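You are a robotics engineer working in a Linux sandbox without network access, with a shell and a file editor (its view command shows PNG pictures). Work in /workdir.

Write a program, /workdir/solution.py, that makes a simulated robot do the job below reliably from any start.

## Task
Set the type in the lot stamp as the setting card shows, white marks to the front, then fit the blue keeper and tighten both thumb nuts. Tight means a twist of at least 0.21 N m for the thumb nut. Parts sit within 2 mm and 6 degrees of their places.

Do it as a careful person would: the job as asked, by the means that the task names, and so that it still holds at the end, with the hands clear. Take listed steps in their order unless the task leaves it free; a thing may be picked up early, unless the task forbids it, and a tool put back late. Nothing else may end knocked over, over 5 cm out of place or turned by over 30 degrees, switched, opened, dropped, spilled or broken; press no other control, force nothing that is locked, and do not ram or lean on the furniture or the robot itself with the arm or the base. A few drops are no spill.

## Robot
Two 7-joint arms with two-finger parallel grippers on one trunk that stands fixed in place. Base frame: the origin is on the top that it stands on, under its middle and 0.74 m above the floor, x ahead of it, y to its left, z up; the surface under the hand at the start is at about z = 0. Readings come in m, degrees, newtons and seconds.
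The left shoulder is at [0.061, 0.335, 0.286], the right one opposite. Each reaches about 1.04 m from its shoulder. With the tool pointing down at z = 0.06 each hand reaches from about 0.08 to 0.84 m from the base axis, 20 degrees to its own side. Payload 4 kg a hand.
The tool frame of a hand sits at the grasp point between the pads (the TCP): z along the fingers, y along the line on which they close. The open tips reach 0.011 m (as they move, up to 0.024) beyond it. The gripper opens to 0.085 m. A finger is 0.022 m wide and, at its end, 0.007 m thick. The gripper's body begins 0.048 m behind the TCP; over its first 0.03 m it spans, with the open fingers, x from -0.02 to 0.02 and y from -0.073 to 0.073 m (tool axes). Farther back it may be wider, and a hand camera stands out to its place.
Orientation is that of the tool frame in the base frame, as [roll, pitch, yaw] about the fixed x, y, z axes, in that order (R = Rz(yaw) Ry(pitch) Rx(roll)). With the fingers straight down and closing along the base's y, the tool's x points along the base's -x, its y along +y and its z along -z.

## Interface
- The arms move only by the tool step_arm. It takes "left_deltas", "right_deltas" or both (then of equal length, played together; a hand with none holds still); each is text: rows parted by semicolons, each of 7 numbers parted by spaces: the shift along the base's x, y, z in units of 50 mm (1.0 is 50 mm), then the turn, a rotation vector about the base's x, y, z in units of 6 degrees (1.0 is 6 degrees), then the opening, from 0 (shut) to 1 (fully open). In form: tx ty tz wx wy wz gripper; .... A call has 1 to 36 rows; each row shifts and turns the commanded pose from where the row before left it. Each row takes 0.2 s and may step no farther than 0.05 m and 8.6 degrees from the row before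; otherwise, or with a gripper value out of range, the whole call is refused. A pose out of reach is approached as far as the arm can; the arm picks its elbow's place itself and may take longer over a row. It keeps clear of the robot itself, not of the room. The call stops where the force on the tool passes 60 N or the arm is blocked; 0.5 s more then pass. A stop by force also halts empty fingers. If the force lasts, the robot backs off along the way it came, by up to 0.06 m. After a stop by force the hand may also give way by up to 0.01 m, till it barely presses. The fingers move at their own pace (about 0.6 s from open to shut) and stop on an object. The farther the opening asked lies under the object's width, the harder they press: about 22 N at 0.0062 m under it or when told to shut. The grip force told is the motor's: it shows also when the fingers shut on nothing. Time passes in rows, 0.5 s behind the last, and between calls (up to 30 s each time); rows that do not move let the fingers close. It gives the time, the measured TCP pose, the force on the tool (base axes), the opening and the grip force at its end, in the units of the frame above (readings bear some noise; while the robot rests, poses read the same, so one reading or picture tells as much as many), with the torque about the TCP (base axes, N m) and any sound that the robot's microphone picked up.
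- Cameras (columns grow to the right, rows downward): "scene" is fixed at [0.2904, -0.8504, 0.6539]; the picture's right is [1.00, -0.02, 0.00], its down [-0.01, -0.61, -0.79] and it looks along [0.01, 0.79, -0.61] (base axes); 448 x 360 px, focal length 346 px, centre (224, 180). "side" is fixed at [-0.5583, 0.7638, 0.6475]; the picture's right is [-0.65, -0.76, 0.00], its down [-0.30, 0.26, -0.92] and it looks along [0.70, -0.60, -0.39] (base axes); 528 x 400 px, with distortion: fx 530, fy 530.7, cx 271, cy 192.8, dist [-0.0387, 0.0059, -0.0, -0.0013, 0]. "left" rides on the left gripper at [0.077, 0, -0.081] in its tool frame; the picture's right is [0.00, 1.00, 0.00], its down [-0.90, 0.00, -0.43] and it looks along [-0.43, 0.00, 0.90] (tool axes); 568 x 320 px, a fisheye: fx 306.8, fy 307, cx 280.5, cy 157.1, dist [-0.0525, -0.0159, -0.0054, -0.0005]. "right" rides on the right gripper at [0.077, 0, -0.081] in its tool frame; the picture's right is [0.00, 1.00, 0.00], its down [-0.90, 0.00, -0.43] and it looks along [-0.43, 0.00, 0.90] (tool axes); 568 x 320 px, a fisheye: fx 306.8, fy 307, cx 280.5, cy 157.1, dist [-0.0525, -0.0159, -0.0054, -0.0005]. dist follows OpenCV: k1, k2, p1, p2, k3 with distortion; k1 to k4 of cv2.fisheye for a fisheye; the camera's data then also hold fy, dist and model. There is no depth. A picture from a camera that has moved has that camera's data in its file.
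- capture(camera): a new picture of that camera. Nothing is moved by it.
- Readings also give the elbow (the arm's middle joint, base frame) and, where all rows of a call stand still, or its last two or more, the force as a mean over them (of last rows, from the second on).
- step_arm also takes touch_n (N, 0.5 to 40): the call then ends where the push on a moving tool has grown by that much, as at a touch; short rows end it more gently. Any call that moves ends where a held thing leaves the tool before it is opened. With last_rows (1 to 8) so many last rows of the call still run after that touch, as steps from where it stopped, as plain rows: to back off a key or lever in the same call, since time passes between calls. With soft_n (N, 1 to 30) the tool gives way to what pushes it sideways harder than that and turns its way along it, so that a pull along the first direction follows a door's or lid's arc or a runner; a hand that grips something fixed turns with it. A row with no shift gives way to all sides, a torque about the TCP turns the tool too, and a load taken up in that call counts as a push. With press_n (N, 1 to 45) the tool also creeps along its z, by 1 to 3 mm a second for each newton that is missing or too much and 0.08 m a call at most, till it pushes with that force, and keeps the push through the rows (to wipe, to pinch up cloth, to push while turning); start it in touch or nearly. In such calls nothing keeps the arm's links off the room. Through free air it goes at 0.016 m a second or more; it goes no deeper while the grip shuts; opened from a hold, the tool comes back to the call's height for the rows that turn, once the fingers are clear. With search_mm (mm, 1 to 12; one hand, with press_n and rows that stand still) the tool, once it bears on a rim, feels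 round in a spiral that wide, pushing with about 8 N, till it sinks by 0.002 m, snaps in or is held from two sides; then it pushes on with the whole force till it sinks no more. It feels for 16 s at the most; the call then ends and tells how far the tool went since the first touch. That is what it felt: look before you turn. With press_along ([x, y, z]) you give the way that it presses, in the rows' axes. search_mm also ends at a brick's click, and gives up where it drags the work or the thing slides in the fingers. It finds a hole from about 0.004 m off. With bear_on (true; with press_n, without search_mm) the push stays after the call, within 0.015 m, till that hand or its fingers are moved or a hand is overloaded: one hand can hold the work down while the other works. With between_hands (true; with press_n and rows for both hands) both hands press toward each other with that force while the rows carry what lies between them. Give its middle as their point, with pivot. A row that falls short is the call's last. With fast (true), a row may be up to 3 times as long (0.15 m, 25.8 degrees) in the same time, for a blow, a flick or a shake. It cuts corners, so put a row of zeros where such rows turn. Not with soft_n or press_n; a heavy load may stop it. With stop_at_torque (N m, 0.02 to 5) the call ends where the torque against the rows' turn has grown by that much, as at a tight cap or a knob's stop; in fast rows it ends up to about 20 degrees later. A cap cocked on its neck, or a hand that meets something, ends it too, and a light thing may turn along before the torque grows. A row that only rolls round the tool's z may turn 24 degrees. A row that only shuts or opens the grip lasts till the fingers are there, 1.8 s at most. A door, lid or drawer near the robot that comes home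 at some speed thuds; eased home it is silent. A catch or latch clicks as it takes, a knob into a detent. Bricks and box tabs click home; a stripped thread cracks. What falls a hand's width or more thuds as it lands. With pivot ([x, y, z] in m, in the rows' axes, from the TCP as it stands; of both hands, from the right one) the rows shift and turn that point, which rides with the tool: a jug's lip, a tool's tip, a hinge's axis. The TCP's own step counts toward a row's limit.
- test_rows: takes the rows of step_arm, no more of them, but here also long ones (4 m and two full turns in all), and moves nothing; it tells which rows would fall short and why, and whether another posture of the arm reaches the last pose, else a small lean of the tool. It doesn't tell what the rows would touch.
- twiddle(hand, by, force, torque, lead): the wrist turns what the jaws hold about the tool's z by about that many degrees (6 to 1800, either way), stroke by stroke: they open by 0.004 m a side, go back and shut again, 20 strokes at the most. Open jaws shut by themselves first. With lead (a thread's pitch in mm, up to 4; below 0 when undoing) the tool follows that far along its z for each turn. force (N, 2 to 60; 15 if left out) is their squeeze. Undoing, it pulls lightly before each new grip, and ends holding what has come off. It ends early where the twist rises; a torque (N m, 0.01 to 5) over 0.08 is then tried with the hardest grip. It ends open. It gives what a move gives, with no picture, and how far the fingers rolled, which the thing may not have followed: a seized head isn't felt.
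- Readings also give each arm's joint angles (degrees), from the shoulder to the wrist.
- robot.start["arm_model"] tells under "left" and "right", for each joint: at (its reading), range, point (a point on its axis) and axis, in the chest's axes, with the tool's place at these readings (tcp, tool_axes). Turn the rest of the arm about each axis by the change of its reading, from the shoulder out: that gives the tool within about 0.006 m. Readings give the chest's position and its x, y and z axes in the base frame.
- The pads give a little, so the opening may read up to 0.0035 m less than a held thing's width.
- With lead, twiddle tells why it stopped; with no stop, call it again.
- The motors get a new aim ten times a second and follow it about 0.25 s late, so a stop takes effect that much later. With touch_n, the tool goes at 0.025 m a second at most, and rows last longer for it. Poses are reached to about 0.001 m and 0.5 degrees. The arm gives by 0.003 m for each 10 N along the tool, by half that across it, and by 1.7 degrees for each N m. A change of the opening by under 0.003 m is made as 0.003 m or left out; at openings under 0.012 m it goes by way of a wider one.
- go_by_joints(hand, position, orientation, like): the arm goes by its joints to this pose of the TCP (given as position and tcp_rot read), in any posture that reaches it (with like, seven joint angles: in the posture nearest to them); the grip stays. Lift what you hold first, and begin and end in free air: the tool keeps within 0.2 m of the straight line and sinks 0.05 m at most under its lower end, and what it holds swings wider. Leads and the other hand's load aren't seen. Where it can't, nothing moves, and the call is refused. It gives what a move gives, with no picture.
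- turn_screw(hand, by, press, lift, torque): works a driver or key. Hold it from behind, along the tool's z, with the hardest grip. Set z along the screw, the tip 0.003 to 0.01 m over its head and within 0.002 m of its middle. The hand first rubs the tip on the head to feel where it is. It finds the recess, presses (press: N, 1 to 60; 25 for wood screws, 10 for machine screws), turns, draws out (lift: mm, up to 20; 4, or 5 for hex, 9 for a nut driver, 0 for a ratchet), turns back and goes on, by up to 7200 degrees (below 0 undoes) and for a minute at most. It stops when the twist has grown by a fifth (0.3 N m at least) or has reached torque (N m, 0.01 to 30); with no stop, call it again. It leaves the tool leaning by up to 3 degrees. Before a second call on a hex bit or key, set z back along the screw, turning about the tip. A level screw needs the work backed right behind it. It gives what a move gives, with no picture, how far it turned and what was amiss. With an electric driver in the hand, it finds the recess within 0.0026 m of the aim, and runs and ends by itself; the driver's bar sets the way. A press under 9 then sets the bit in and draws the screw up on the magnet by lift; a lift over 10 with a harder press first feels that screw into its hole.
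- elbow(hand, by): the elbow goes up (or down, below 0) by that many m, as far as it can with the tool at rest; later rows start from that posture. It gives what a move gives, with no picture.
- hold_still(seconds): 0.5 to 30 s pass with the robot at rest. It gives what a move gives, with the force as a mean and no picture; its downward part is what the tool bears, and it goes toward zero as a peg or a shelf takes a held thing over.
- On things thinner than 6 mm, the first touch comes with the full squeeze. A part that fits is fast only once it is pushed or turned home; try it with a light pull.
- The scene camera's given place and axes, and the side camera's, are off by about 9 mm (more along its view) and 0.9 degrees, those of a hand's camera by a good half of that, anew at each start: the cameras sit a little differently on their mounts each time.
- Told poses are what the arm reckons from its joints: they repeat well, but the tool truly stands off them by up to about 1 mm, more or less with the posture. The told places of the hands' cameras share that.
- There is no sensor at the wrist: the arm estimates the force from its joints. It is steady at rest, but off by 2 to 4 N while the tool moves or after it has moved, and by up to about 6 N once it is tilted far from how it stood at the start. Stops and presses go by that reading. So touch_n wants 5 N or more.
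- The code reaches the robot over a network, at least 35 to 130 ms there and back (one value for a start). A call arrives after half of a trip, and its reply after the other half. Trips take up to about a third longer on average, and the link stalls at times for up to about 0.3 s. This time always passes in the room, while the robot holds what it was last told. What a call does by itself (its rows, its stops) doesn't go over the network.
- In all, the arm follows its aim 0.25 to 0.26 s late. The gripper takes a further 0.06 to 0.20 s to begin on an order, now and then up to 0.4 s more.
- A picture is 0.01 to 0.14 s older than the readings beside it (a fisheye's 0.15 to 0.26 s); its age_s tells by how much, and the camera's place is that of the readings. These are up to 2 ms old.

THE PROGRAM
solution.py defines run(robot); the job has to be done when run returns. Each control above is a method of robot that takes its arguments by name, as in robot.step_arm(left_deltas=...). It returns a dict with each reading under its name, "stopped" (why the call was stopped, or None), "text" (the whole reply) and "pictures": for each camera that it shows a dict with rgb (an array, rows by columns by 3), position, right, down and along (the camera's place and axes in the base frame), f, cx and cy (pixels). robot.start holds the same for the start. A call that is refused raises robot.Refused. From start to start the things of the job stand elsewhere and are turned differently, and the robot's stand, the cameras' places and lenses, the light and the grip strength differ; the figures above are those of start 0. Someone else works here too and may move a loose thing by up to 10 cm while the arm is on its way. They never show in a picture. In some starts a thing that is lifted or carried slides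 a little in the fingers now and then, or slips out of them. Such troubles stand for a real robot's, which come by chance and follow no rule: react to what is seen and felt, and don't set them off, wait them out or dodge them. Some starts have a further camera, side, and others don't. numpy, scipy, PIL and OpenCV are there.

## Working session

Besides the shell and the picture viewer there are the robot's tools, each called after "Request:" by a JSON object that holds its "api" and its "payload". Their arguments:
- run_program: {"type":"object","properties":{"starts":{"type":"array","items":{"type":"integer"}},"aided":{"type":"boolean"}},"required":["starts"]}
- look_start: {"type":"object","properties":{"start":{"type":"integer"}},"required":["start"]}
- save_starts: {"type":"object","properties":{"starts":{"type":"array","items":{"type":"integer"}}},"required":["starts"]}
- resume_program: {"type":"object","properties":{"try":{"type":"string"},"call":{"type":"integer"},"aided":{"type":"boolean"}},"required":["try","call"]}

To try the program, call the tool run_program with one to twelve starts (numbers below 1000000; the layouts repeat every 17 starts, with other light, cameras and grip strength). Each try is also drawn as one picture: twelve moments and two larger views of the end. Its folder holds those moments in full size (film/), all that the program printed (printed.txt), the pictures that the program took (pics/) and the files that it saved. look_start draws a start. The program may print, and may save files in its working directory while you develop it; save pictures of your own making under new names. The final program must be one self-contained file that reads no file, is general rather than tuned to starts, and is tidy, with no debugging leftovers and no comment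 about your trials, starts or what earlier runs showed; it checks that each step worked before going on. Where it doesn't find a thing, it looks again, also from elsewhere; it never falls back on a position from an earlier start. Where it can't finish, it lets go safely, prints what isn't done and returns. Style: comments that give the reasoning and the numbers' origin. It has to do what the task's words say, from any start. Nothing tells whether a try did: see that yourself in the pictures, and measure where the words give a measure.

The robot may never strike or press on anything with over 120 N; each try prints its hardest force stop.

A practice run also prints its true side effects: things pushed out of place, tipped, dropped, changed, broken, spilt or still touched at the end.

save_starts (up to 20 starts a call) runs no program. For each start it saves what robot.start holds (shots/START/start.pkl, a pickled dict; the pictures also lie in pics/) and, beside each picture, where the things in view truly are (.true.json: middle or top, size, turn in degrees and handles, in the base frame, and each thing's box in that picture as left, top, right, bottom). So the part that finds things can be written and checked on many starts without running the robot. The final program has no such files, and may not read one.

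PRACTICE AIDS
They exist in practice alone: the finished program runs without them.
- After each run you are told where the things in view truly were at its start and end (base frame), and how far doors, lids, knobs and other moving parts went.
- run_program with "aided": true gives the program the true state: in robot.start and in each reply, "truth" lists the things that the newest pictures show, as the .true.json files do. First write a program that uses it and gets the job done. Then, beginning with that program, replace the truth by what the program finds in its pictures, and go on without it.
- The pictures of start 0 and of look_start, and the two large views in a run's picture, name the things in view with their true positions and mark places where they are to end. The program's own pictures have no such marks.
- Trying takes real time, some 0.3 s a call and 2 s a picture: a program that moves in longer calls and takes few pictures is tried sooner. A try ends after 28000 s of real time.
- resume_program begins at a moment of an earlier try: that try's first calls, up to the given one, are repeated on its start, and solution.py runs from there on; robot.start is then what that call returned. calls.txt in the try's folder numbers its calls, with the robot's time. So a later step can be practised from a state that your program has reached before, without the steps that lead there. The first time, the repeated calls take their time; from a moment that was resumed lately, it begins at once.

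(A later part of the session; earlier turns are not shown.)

```bash
cd /workdir && cat src/50_survey.py
```

```text
# --------------------------------------------------------------------------
# Looking round
# --------------------------------------------------------------------------

FRONT, LEFT, RIGHT, BACK = -90, 180, 0, 90      # sides of the chase, as yaws in its frame
# From 0.44 m a picture takes in about 1 m along the bench and 0.4 m across it. The first
# four of these points (chase's frame) cover the bench; the rest see behind things.
STATIONS = [(0, 0.12), (-0.25, -0.08), (0, -0.2), (0.3, -0.08),
            (0.35, 0.12), (-0.35, 0.12), (0.4, -0.25), (-0.4, -0.25)]
WALL = 0.33     # the bench's back wall is 0.36 m behind the chase's middle


def observe(room, point, distance, sides=(FRONT, RIGHT, LEFT, BACK), tilts=(20, 5), arms=None):
    """A picture of a point from that far off, with the camera on the first of these sides
    of the hand that an arm can manage; None if none can."""
    for arm in arms or room.hands:
        for side, tilt in itertools.product(sides, tilts):
            attitude = turn(Z, heading(room.chase.frame) + side) @ DOWN @ turn(Y, tilt)
            # Aim 6 degrees off the picture's middle, away from the fingers.
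            camera = attitude @ arm.mount @ turn(X, 6)
            tool = shift(*(point - camera[:3, 3] - distance * camera[:3, 2])) @ attitude
            if (tool[2, 3] < LOW - 0.02 or arm.clearance([tool], FULL_OPENING) < CROSSING_GAP
                    or arm.posture([tool]) is None):
                continue
            try:
                arm.grip = arm.grip if arm.load else FULL_OPENING
                arm.travel(tool)
            except Trouble:
                continue
            return arm.look()
    return None


def look_down(room, point, sides=(FRONT, RIGHT, LEFT, BACK)):
    view = observe(room, point * (1, 1, 0), 0.44, sides)
    room.overview += [view] if view else []


def search(room, what, finder, stations=STATIONS[4:] + STATIONS):
    """What finder makes of the overview; while that is nothing, add to the overview."""
    for index, station in enumerate([*stations, None]):
        found = finder(room.overview) if room.overview else None
        if found:
            return found
        if station is not None:
            sides = (FRONT, RIGHT, LEFT, BACK) if index < 4 else (RIGHT, LEFT, BACK, FRONT)
            look_down(room, carry(room.chase.frame, (*station, 0)), sides)
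    raise Trouble(f"cannot find {what}")


def find_chase(room):
    """Till the chase is found nothing is known of the room, so the hands look from over
    their own places: raised, then tilted and turned about the wrist."""
    for arm in room.arms:
        arm.go([at_height(arm.tool, max(HIGH, arm.tool[2, 3]))], stride=0.04, strict=False)
    views = {arm: [] for arm in room.arms}
    for step in (np.eye(4), turn(Y, 25), turn(Y, -25) @ turn(Z, 60), turn(Z, -120)):
        for arm in room.arms:
            arm.go([arm.tool @ shift(z=-0.31) @ step @ shift(z=0.31)], stride=0.04, strict=False)
            views[arm].append(arm.look())
            # The whole chase gives a contrast over 0.8, parts of the card up to 0.6.
            for contrast, frame in find_bars(views[arm], GREY, (0.280, 0.056), CHASE_TOP)[:1]:
                if contrast > 0.75:
                    # Its front is the side that faces the robot.
                    frame = frame @ turn(Z, 180 * (frame[:3, 1] @ frame[:3, 3] < 0))
                    room.chase = Thing(CHASE, frame, "chase")
                    room.things.append(room.chase)
                    return
    raise Trouble("cannot find the chase")


def card_guesses(room, views):
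    """Where the views show the strip of paper along the card's lower edge, mat in front of it."""
    yaws = [heading(room.chase.frame) + change for change in range(-30, 31, 2)]
    bars = find_bars(views, GREY, (0.420, 0.024), 0.006, yaws, open_back=True)
    return [fit(CARD, frame @ shift(y=-0.012) @ CARD_STANCE, views,
                loose(0.01, 0.01, 0.01, 1, 1, 1), (6, 4, 2))[0]
            for contrast, frame in bars[:1] if contrast > 0.78]


def chase_guesses(room, views):
    """Where the chase was thought to be and, if the views show its top, where that is."""
    if len(room.fitted) > len(POCKETS):
        bars = find_bars(views, BLUE, (0.276, KEEPER_WIDTH), KEEPER_TOP)
    else:
        bars = find_bars(views, GREY, (0.280, 0.056), CHASE_TOP)
    frames = [frame for contrast, frame in bars[:1] if contrast > 0.6 - 0.3 * bool(room.fitted)]
    return [room.chase.frame] + [aligned(frame, room.chase.frame) for frame in frames]


def aligned(frame, other):
    """The frame of a thing that looks the same from both ends, turned the way of another."""
    return frame @ turn(Z, 180 * (frame[:3, 0] @ other[:3, 0] < 0))


def calibrate_camera(room, arm):
    """From views of the empty chase. An arm whose camera cannot be made to fit is not used."""
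    views = [view for view in room.overview if view.arm is arm]
    for near in (0.22, 0.25):
        # Only views from far apart tell a turn of the camera from a turn of the chase.
        for side, x, distance in ((LEFT, 0, near + 0.04), (FRONT, -0.1, near), (FRONT, 0.1, near),
                                  (RIGHT, 0, near)):
            point = carry(room.chase.frame, (x, 0, CHASE_TOP))
            looks = (observe(room, point, distance + more, (side,), (0, 15), [arm])
                     for more in (0, 0.08))
            views += itertools.islice(filter(None, looks), 1)
        if len(views) < 3:
            continue
        frame, support = calibrate(arm, chase_guesses(room, views)[-1], views)
        if support > 0.75:
            room.move_chase(frame)
            arm.calibrated, arm.mount_doubt = True, 0.0012
            return
        arm.mount_error = np.eye(4)


def read_card(room, card):
    """The sign for each pocket, from the card's row "from the front"; None for a spacer."""
    for distance, tilts in ((0.30, (-15, 0)), (0.36, (0, 15)), (0.42, (-10, 15)), (0.33, (0, 15))):
        middle = carry(card.frame, (0, FRONT_ROW + 0.04, 0))
        view = observe(room, middle, distance, (FRONT,), tilts)
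        if view is None:
            continue
        # The signs' strokes can pass for the cells' edges, so the fit starts all along a cell.
        fits = [fit(CARD, guess @ shift(x), [view], loose(0.01, 0.01, 0.01, 2, 2, 2),
                    (8, 5, 3, 1.5)) for guess in [card.frame, *card_guesses(room, [view])]
                for x in (0, -0.007, 0.007, -0.014, 0.014)]
        frame, support = max(fits, key=lambda result: result[1])
        if support > 0.8:
            card.frame = frame
            ends = [(x, FRONT_ROW + y, 0) for x in CELLS for y in (-0.018, 0.018)]
            if view.sees(carry(frame, ends)).all():
                return [card_glyph(view, frame @ shift(x, FRONT_ROW)) for x in CELLS]
    raise Trouble("cannot read the setting card")


def find_holders(room):
    """Add the wooden holders that the overview shows and that are not yet known."""
    holders = []
    for contrast, frame in find_bars(room.overview, WOOD, (0.206, 0.040), HOLDER_TOP):
        known = any(thing.shape is HOLDER and apart(thing.frame, frame) < 0.05
                    for thing in room.things)
        # A holder with its type gives over 0.65, a wooden bench's edge about 0.4.
        if contrast > 0.55 and not known:
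            frame, _ = fit(HOLDER, aligned(frame, room.chase.frame), room.overview,
                           loose(0.005, 0.005, yaw=2), (4, 2, 1.5))
            holders.append(Thing(HOLDER, frame, "holder"))
    room.things += holders
    return holders


def confirm(room, part, view, reaches=(6, 4, 2.5, 1.5), spread=loose(0.003, 0.003, yaw=4),
            least=0.4):
    """Fit a resting part anew, in a view from close by; tells whether it is still there.
    Half the edges of type are black on black, so little support will do for it."""
    others = room.around(part)
    frame, support = fit(part.shape, part.frame, [view], spread, reaches, others,
                         pose(part.middle))
    if support < max(least, 0.65 * (part.shape is KEEPER)):
        return False
    if likeness(part, frame, [view], others) < 0.5:
        return False
    # The upright outline fits a nut either way up, but only an upturned one shows its collar:
    # that outline then has a support of over 0.8, and otherwise of 0.55 at most.
    if part.shape is NUT and lean(frame) < 10:
        if fit(NUT, frame @ UPTURNED, [view], spread, reaches, others, pose(part.middle))[1] > 0.7:
            return False
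    part.frame = frame
    return True


def look_at_front(room, frame):
    """A picture of the mark of a piece of type at frame, as square on as an arm can manage;
    None if none can. Close to the trunk there is room only for a look from aside."""
    side = heading(inverse(room.chase.frame) @ frame) + FRONT
    looks = (observe(room, carry(frame, TYPE.middle), distance, side + swing * np.r_[0, 1, -1],
                     (tilt,)) for distance, swing, tilt in
             ((0.19, 40, -25), (0.25, 40, -35), (0.25, 55, -35), (0.2, 40, -10), (0.2, 20, 0)))
    return next(filter(None, looks), None)


def find_front(room, piece, views):
    """Turn the frame of a standing piece of type the way that its white mark shows. While the
    views show neither its front nor its back, more are added."""
    for way in (0, 180, None):
        evidence = marking(piece.frame, views, room.around(piece))
        piece.tumbled = abs(evidence) < 0.05
        if not piece.tumbled:
            piece.frame = piece.frame @ turn(Z, 180 * (evidence < 0))
            return
        if way is not None:
            view = look_at_front(room, piece.frame @ turn(Z, way))
            views += [view] if view and confirm(room, piece, view) else []


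def type_in(room, holder):
    """The pieces that stand in a holder, each with the pictures that show it."""
    point = carry(holder.frame, (0, 0, 0.035))
    # A slanting view from the front shows the marks, a steep one the faces.
    looks = [observe(room, point, 0.19, (FRONT,), (-25, -12)),
             observe(room, point, 0.21, (FRONT, RIGHT, LEFT), (12, 0))]
    views = list(filter(None, looks)) or list(room.overview)
    holder.frame, _ = fit(HOLDER, holder.frame, views, loose(0.003, 0.003, yaw=1), (6, 4, 2, 1.5))
    images, pieces = [appearance(view, TYPE, ()) for view in views], []
    for x in HOLDER_SEATS:
        frame = holder.frame @ shift(x, 0, HOLDER_FLOOR)
        # A full seat gives over 0.4, an empty one under -0.9.
        if np.mean([view.paint(carry(frame, TYPE.core), image)
                    for view, image in zip(views, images)]) > -0.25:
            frame, _ = fit(TYPE, frame, views, loose(0.0007, 0.0007, yaw=1), (2.5, 1.5, 1.5),
                           [holder])
            pieces.append(Thing(TYPE, frame, "piece of type"))
    room.things += pieces
    for piece in pieces:
        find_front(room, piece, views)
        # 1 and J differ by a single stroke of their marks, so those must be seen well.
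        if max(resolution(view, piece.frame @ MARK) for view in views) < LEGIBLE + 1:
            views += filter(None, [look_at_front(room, piece.frame)])
    return [(piece, views) for piece in pieces]


def find_type(room, glyphs):
    """The piece of type for each of the signs: the best pairing over all the pieces."""
    pieces = []

    def finder(_):
        for holder in find_holders(room):
            pieces.extend(type_in(room, holder))
        if len(pieces) < len(glyphs):
            return None
        # The right mark scores about 0.95, a similar one 0.8: an unseen one may be the right one.
        scores = np.array([[max(resemblance(glyph, piece.frame @ turn(Z, way), views, 0.95)
                                for way in (0, 180)[:1 + piece.tumbled])
                            for piece, views in pieces] for glyph in glyphs])
        signs, chosen = linear_sum_assignment(scores, maximize=True)
        # The right piece scores over 0.8; a low score means that a holder is yet to be found.
        if scores[signs, chosen].min() < 0.7:
            return None
        for sign, index in zip(signs, chosen):
            pieces[index][0].glyph = glyphs[sign]
        return [pieces[index][0] for index in chosen]

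    return search(room, "all the type that the card asks for", finder)


def find_keeper(room):
    def finder(views):
        # Its slot shows the mat, so the whole keeper gives a contrast of only 0.67.
        for contrast, frame in find_bars(views, BLUE, (0.276, KEEPER_WIDTH), KEEPER_THICK)[:1]:
            frame, support = fit(KEEPER, frame, views, loose(0.005, 0.005, yaw=3), (4, 2, 1.5))
            if contrast > 0.5 and support > 0.5:
                return [frame]
        return None

    return search(room, "the keeper", finder)[0]


def sightings(room, views, shape):
    """Places where the views show what may be a part of this shape that is not yet known,
    as (how clearly, pose), the clearest first."""
    if shape is KEEPER:
        return [(contrast, shift(z=0.03) @ frame)
                for contrast, frame in find_bars(views, BLUE, (0.276, KEEPER_WIDTH), 0.02)]
    points = lattice((0, 0), 0.7, 0.005, (0.012, 0.035, 0.06))
    points = carry(room.chase.frame, points[(points[:, 1] < WALL) & (points[:, 1] > -0.45)])
    images = [short_things(view, np.maximum(appearance(view, shape, room.things), 0))
              for view in views]
    strength, found = blobs(views, images, points, [room.trunk, *room.walls]), []
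    # A part gives 0.2 to 0.5; shadows, pockets and wood give up to 0.2.
    while strength.max() > 0.1:
        peak = points[strength.argmax()]
        found.append((strength.max(), pose(peak)))
        strength[norm(points[:, :2] - peak[:2], axis=1) < 0.03] = 0
    return found


def study(room, shapes, place):
    """The part at a place, from close pictures of two or more sides; None if there is none."""
    point, size = place[:3, 3], shapes[0].radius
    known = [thing for thing in room.obstacles if thing.distance(point) < 0.13 + size]
    views, part, cover, support = [], None, 0, 0
    for arm, distance, side in itertools.product(room.hands, (0.2, 0.3),
                                                 (RIGHT, FRONT, LEFT, BACK)):
        view = observe(room, point, distance + size, (side,), (0, 15, -15, 35), [arm])
        if view is None or not view.sees(point[None], [room.trunk, *room.walls]).all():
            continue
        views.append(view)
        if len(views) > 1:
            part, cover, support = recognise(shapes, place, views, known)
            if cover < 0.15 or len(views) == 4:
                break
            # Two views do for a part that is plainly flat on the bench.
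            plain = abs(part.shape.span(part.frame)[0]) < 0.0005 and lean(part.frame) % 90 < 0.5
            if support > 0.72 and (plain or len(views) == 3):
                break
    # The product is over 0.3 for a real part; pockets and shadows make it 0.2 at most.
    return part if support > 0.55 and cover * support > 0.25 else None


def find_brass(room, spacers, nuts):
    """Add the brass parts that lie about, till there are so many spacers and nuts."""
    tried = []

    def finder(views):
        while True:
            brass = [thing for thing in room.things if thing.shape in (SPACER, NUT)]
            kinds = [thing.shape for thing in brass]
            if kinds.count(SPACER) >= spacers and kinds.count(NUT) >= nuts:
                return brass
            places = [place for strength, place in sightings(room, views, NUT) if strength > 0.15
                      and all(apart(place, other) > 0.01 for other in tried)]
            if not places:
                return None
            tried.append(places[0])
            part = study(room, (SPACER, NUT), places[0])
            if part:
                part.name = "thumb nut" if part.shape is NUT else "spacer"
                room.things.append(part)

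    return search(room, "the spacers and the thumb nuts", finder)


def survey(room):
    """Find everything. Gives the parts in the order of their fitting: the row, keeper, nuts."""
    find_chase(room)
    chase = room.chase.frame
    wall = Thing(Shape([((-2, WALL, 0), (2, 1, 2))]), chase, "wall")
    # Till the card is found, keep above its 0.27 m wherever it may stand.
    room.walls = [wall, Thing(Shape([((-0.45, 0.08, 0), (0.45, WALL, 0.28))]), chase)]
    main = room.worker = min(room.arms, key=lambda arm: norm(arm.foot - carry(chase, 0.05 * X)))
    for station in STATIONS[:4]:
        look_down(room, carry(chase, (*station, 0)))
    card = Thing(CARD, search(room, "the setting card", functools.partial(card_guesses, room))[0])
    room.walls = [wall, card]

    for arm in sorted(room.arms, key=lambda arm: arm is main):
        calibrate_camera(room, arm)
    if not any(arm.calibrated for arm in room.arms):
        raise Trouble("the cameras' pictures do not fit the chase")
    glyphs = read_card(room, card)
    keeper = Thing(KEEPER, find_keeper(room), "keeper")
    room.things.append(keeper)
    pieces = find_type(room, [glyph for glyph in glyphs if glyph is not None])
    brass = find_brass(room, len(glyphs) - len(pieces), len(STUDS))
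    spacers, nuts = ([part for part in brass if part.shape is shape] for shape in (SPACER, NUT))
    row = [(spacers if glyph is None else pieces).pop(0) for glyph in glyphs]
    return [*row, keeper, *nuts[:len(STUDS)]]
```

```bash
cd /workdir && cat src/60_grasp.py
```

```text
# --------------------------------------------------------------------------
# Ways to hold a part, and the choice between them
# --------------------------------------------------------------------------

PAD_HALF = 0.011        # half a finger's width
SLACK = 0.009           # how much wider than the part the jaws come down
TIP_GAP = 0.0016        # between fingertips and bench: the tool is within 1 mm of its reading
MOST_SLANT = 66         # degrees; any flatter, and the wrist would touch the bench
LEAST_BITE = 60         # square millimetres on each pad; the grasp that sets type has 130
CHANGE_OF_HANDS = 2.0   # what it costs to call in the other arm; 10 degrees of lean cost 1


Grasp = collections.namedtuple("Grasp", "tool width")    # the tool's pose in the part's frame


def grasp_at(x, z, tilt, width):
    """The grasp with the fingertips' middle at (x, 0, z) of the part's frame. A positive tilt,
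    about the closing line, raises the camera."""
    return Grasp(shift(x, 0, z) @ DOWN @ turn(Y, tilt) @ shift(z=-tip_reach(width)), width)


def kept_above(grasp, frame, level):
    """The grasp, drawn back till the fingertips' corners are above level with the part there."""
    tool = frame @ grasp.tool
    corners = [(x, y, tip_reach(grasp.width)) for x in (-PAD_HALF, PAD_HALF)
               for y in (-grasp.width / 2 - 0.012, grasp.width / 2 + 0.012)]
    short = max(level - carry(tool, corners)[:, 2].min(), 0)
    return Grasp(inverse(frame) @ drawn_back(tool, short), grasp.width)


def setting_grasps(shape):
    """Grasps with which a part can be put in its final place."""
    if shape is NUT:
        # By its upper half: with the nut home, the turning fingers pass 3 mm over the type.
        return [grasp_at(0, 0.008, 0, NUT_WIDTH)]
    if shape is KEEPER:
        return [kept_above(grasp_at(0, 0, tilt, KEEPER_WIDTH), np.eye(4), TIP_GAP)
                for tilt in (0, -10, -20)]
    # Across the row, the camera over the pockets still empty. The fingers end 2.4 mm above
    # the chase and 2 mm short of the neighbour's shank, whose face is 10 mm from the middle.
    grasps = []
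    for tilt in (0, -8, 8, -16, 16):
        x = PAD_HALF * (np.cos(np.radians(tilt)) + np.tan(np.radians(max(tilt, 0)))) - 0.008
        grasps.append(kept_above(grasp_at(x, 0, tilt, SHANK[1]), np.eye(4), 0.015))
    return grasps


def moving_grasps(part, reach=0.03):
    """Every grasp worth trying on a part that may lie anyhow: across it or from end to end,
    from all round, at the pads' middle or nearer their edges, with the tips more or less deep.
    The keeper is taken up to reach from its middle."""
    shape = part.shape
    turns = [turn(Z, side) for side in range(0, 360, {NUT: 30, KEEPER: 180}.get(shape, 90))]
    turns += [turn(X, 90), turn(X, -90)] * (shape in (TYPE, SPACER))
    asides, depths = (-0.006, 0, 0.006), (0.006, 0)
    if shape is KEEPER:
        # It is so thin that tips which reach only to its middle ride up over its edges.
        asides, depths = np.arange(-reach, reach + 0.01, 0.03), (0.006,)
    for axes, tilt, x, depth in itertools.product(turns, range(0, 360, 15),
                                                  sorted(asides, key=abs), depths):
        width = round(np.ptp(shape.corners @ axes[:3, 1]), 3)
        grasp = Grasp(pose(shape.middle) @ axes @ turn(Y, tilt) @ DOWN
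                      @ shift(x, 0, depth - tip_reach(width)), width)
        if slant(part.frame @ grasp.tool) < MOST_SLANT:
            yield kept_above(grasp, part.frame, shape.span(part.frame)[0] + TIP_GAP)


def bite(shape, grasp):
    """The area, in square millimetres, over which each pad bears on the part."""
    pad = lattice((0, 0), PAD_HALF - 0.001, 0.002, [0])[:, [0, 2, 1]]
    pad += (tip_reach(grasp.width) - PAD_HALF) * Z
    return min(4 * (shape.distance(carry(grasp.tool, pad + y * Y)) < 0).sum()
               for y in (grasp.width / 2 - 0.001, 0.001 - grasp.width / 2))


def likenesses(shape):
    """The turns that leave a part looking the same."""
    if shape is TYPE:
        return [np.eye(4)]
    return [turn(Z, angle) for angle in range(0, 360, 30 if shape is NUT else 180)]


def slant(tool):
    return 180 - lean(tool)


def drawn_back(tool, height):
    """The tool raised by height, within the plane of its pads."""
    up = Z - tool[2, 1] * tool[:3, 1]
    return pose(up * height / up[2]) @ tool


def overhead(tool, least=0.04):
    """The tool drawn back to the height at which it crosses the bench."""
    return drawn_back(tool, max(LOW - tool[2, 3], least))


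class Move:
    """One arm takes a part with a grasp and puts it down at goal."""

    def __init__(self, arm, part, grasp, goal, cost=0.0):
        self.arm, self.part, self.grasp, self.goal = arm, part, grasp, goal
        self.pick, self.place = part.frame @ grasp.tool, goal @ grasp.tool
        self.cost = (cost + (slant(self.pick) + slant(self.place)) / 20
                     + CHANGE_OF_HANDS * (arm is not arm.room.worker))

    def crowding(self, tool):
        """The cost of the open hand's way down to a pose: the fingers need a millimetre of
        room and like five; the rest of the hand, whose size is less sure, likes twenty."""
        way = [drawn_back(tool, height) for height in (0, 0.01, 0.025, 0.045, 0.07)]
        gap = self.arm.clearance(way, self.grasp.width + SLACK, [self.part], loaded=False)
        if gap < 0.001:
            return np.inf
        body = self.arm.room.clearance(carry(tool, HAND_BODY), [self.part])
        return 2 * max(0, 1 - gap / 0.005) + 2 * max(0, 1 - body / 0.02)

    def strain(self, tool):
        """The cost of the arm's coming down on a pose: the more the nearer that is to poses that
        it has failed at, and endless after two failures or out of reach."""
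        doubt = sum(np.exp(-(norm(move) / 0.05) ** 2 - (norm(spin) / 0.7) ** 2)
                    for move, spin in (difference(end, tool) for end in self.arm.dead_ends))
        joints = None if doubt > 1.5 else self.arm.posture([overhead(tool), tool])
        if joints is None:
            return np.inf
        # To bend backward the wrist must pass through straight, where few ways lead.
        return 4 * doubt + 5 * (joints[5] < 0)


def cheapest(moves, outlook=lambda goal: 0):
    """The cheapest of the moves that has room and is in reach; None if there is none. outlook
    tells the cost of what must follow. These tests are slow, so each is made only when a move's
    turn has come, and is then kept."""
    costs = {}
    queue = sorted((move.cost, index, 0) for index, move in enumerate(moves))
    while queue:
        cost, index, done = heapq.heappop(queue)
        move = moves[index]
        tool = move.place if done % 2 or move.arm.load else move.pick
        # Room is a matter of a millimetre, reach of a centimetre.
        if done < 2:
            test, frame, key = move.crowding, tool, (move.grasp.width, *tool.round(4).flat)
        elif done < 4:
            test, frame, key = move.strain, tool, (move.arm, *tool.round(2).flat)
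        elif done == 4:
            test, frame, key = outlook, move.goal, tuple(move.goal.flat)
        else:
            return move
        if key not in costs:
            costs[key] = test(frame)
        if costs[key] < np.inf:
            heapq.heappush(queue, (cost + costs[key], index, done + 1))
    return None


def direct_move(room, part, goal):
    """The easiest move that takes an upright part straight to its goal; None if there is none."""
    return cheapest([Move(arm, part, Grasp(same @ tool, width), goal @ inverse(same))
                     for arm in room.hands for tool, width in setting_grasps(part.shape)
                     for same in likenesses(part.shape)])


def free_spots(room, part):
    """Upright poses on the bench in front of the chase, with room for the hand all round:
    the best place, and the next best that lie well apart, each with four headings."""
    rated = []
    for x, y in itertools.product(np.arange(-0.2, 0.21, 0.04), np.arange(-0.26, -0.07, 0.02)):
        spot = levelled(room.chase.frame @ shift(x, y))
        points = carry(spot, part.shape.corners) * (1, 1, 0) + 0.004 * Z
        points = np.linspace(points, points.mean(0), 8)
        gap = min(thing.distance(points).min() for thing in room.obstacles if thing is not part)
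        reach = [norm(spot[:3, 3] - arm.foot) for arm in room.arms]
        # With the tool upright an arm works best from 0.3 to 0.6 m off its foot.
        awkward = sum(max(0.3 - r, r - 0.6, 0) for r in reach)
        if gap > 0.015:
            rated.append((20 * max(0.045 - gap, 0) + 3 * awkward + apart(spot, part.frame), spot))
    spots = []
    for _, spot in sorted(rated, key=lambda entry: entry[0]):
        if all(apart(spot, other) > 0.07 for other in spots):
            spots.append(spot)
    sides = (0, 180) if part.shape is KEEPER else (0, 90, 180, 270)
    return [spot @ turn(Z, side) for spot in spots[:3] for side in sides]


def on_bench(shape, attitude):
    """The frame of a shape that is turned like attitude and rests over the origin."""
    frame = pose(rotation=attitude[:3, :3]) @ shift(*-shape.middle)
    return shift(z=-shape.span(frame)[0]) @ frame


def bench_moves(room, part, attitudes, cost=0):
    """The moves that put a part on a free spot in one of these attitudes."""
    shape, spots, moves = part.shape, free_spots(room, part), []
    picks = list(moving_grasps(part))
    for attitude in attitudes:
        stance = on_bench(shape, attitude)
        for grasp in picks:
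            if slant(stance @ grasp.tool) < MOST_SLANT:
                grasp = kept_above(grasp, stance, TIP_GAP)
                area = bite(shape, grasp)
                moves += [Move(arm, part, grasp, spot @ stance, cost + 100 / area + rank / 20)
                          for rank, spot in enumerate(spots) for arm in room.hands
                          if area >= LEAST_BITE]
    return moves


def detour(room, part, goal):
    """The easiest move that puts a part on a free spot, for a better grasp from there. Camera
    and wrist keep the hand within 35 degrees one way and 65 the other, so it turns a part by a
    quarter at most: one that is head down or hemmed in is first laid on its side."""
    standing = [np.eye(4)]
    lying = [turn(axis, way) for axis in (X, Y) for way in (90, -90) if part.shape is not KEEPER]

    def outlook(frame):
        last, cost = part.frame, 0
        for way in (0, 180)[:1 + (part.tumbled and lean(frame) < 10)]:
            room.note(part, frame @ turn(Z, way))
            if lean(part.frame) < 10:
                cost += 8 / (1 + part.tumbled) * (direct_move(room, part, goal) is None)
            else:
                cost += 20 * (cheapest(bench_moves(room, part, standing)) is None)
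        room.note(part, last)
        return cost

    # Laying it down costs the move that stands it up again, which is 6 or more, and a risk.
    return cheapest(bench_moves(room, part, standing)
                    + bench_moves(room, part, lying, 20 if part.set_aside else 10), outlook)


def drag(room, part, goal):
    """The easiest move that slides a part over the bench, out of a corner where it cannot be
    lifted. As the bench bears its weight, the keeper may be taken by an end for that."""
    def gaps(frame):
        outline = carry(frame, part.shape.points)
        return np.array([thing.distance(outline).min() for thing in others])

    def outlook(frame):
        last = part.frame
        room.note(part, frame)
        ready = lean(frame) < 10 and can_rise(room, part) and direct_move(room, part, goal)
        room.note(part, last)
        return 0 if ready else 8 + 100 * max(0.06 - gaps(frame).min(), 0)

    others = [thing for thing in room.obstacles if thing is not part]
    # The fingers stand out 14 mm from the part, so it is not to close in on anything past that.
    least = np.minimum(gaps(part.frame), 0.016) - 0.001
    ends = [pose(carry(turn(Z, bearing), length * X)) @ part.frame
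            for length in (0.04, 0.07, 0.1) for bearing in range(0, 360, 30)]
    ends = [end for end in ends
            if all((gaps(step) > least).all() for step in between(part.frame, end, 0.01, 1))]
    grasps = [(grasp, bite(part.shape, grasp)) for grasp in moving_grasps(part, 0.12)]
    return cheapest([Move(arm, part, grasp, end, 100 / area + 10 * norm(grasp.tool[:2, 3]))
                     for grasp, area in grasps if area >= LEAST_BITE
                     for end in ends for arm in room.hands], outlook)


def can_rise(room, part):
    """Whether a part can go straight up: the trunk's plate juts out over the bench."""
    below, above = (room.trunk.distance(carry(at_height(part.frame, z), part.shape.points)).min()
                    for z in (0.02, 0.09))
    return above > min(0.008, below - 0.001)
```

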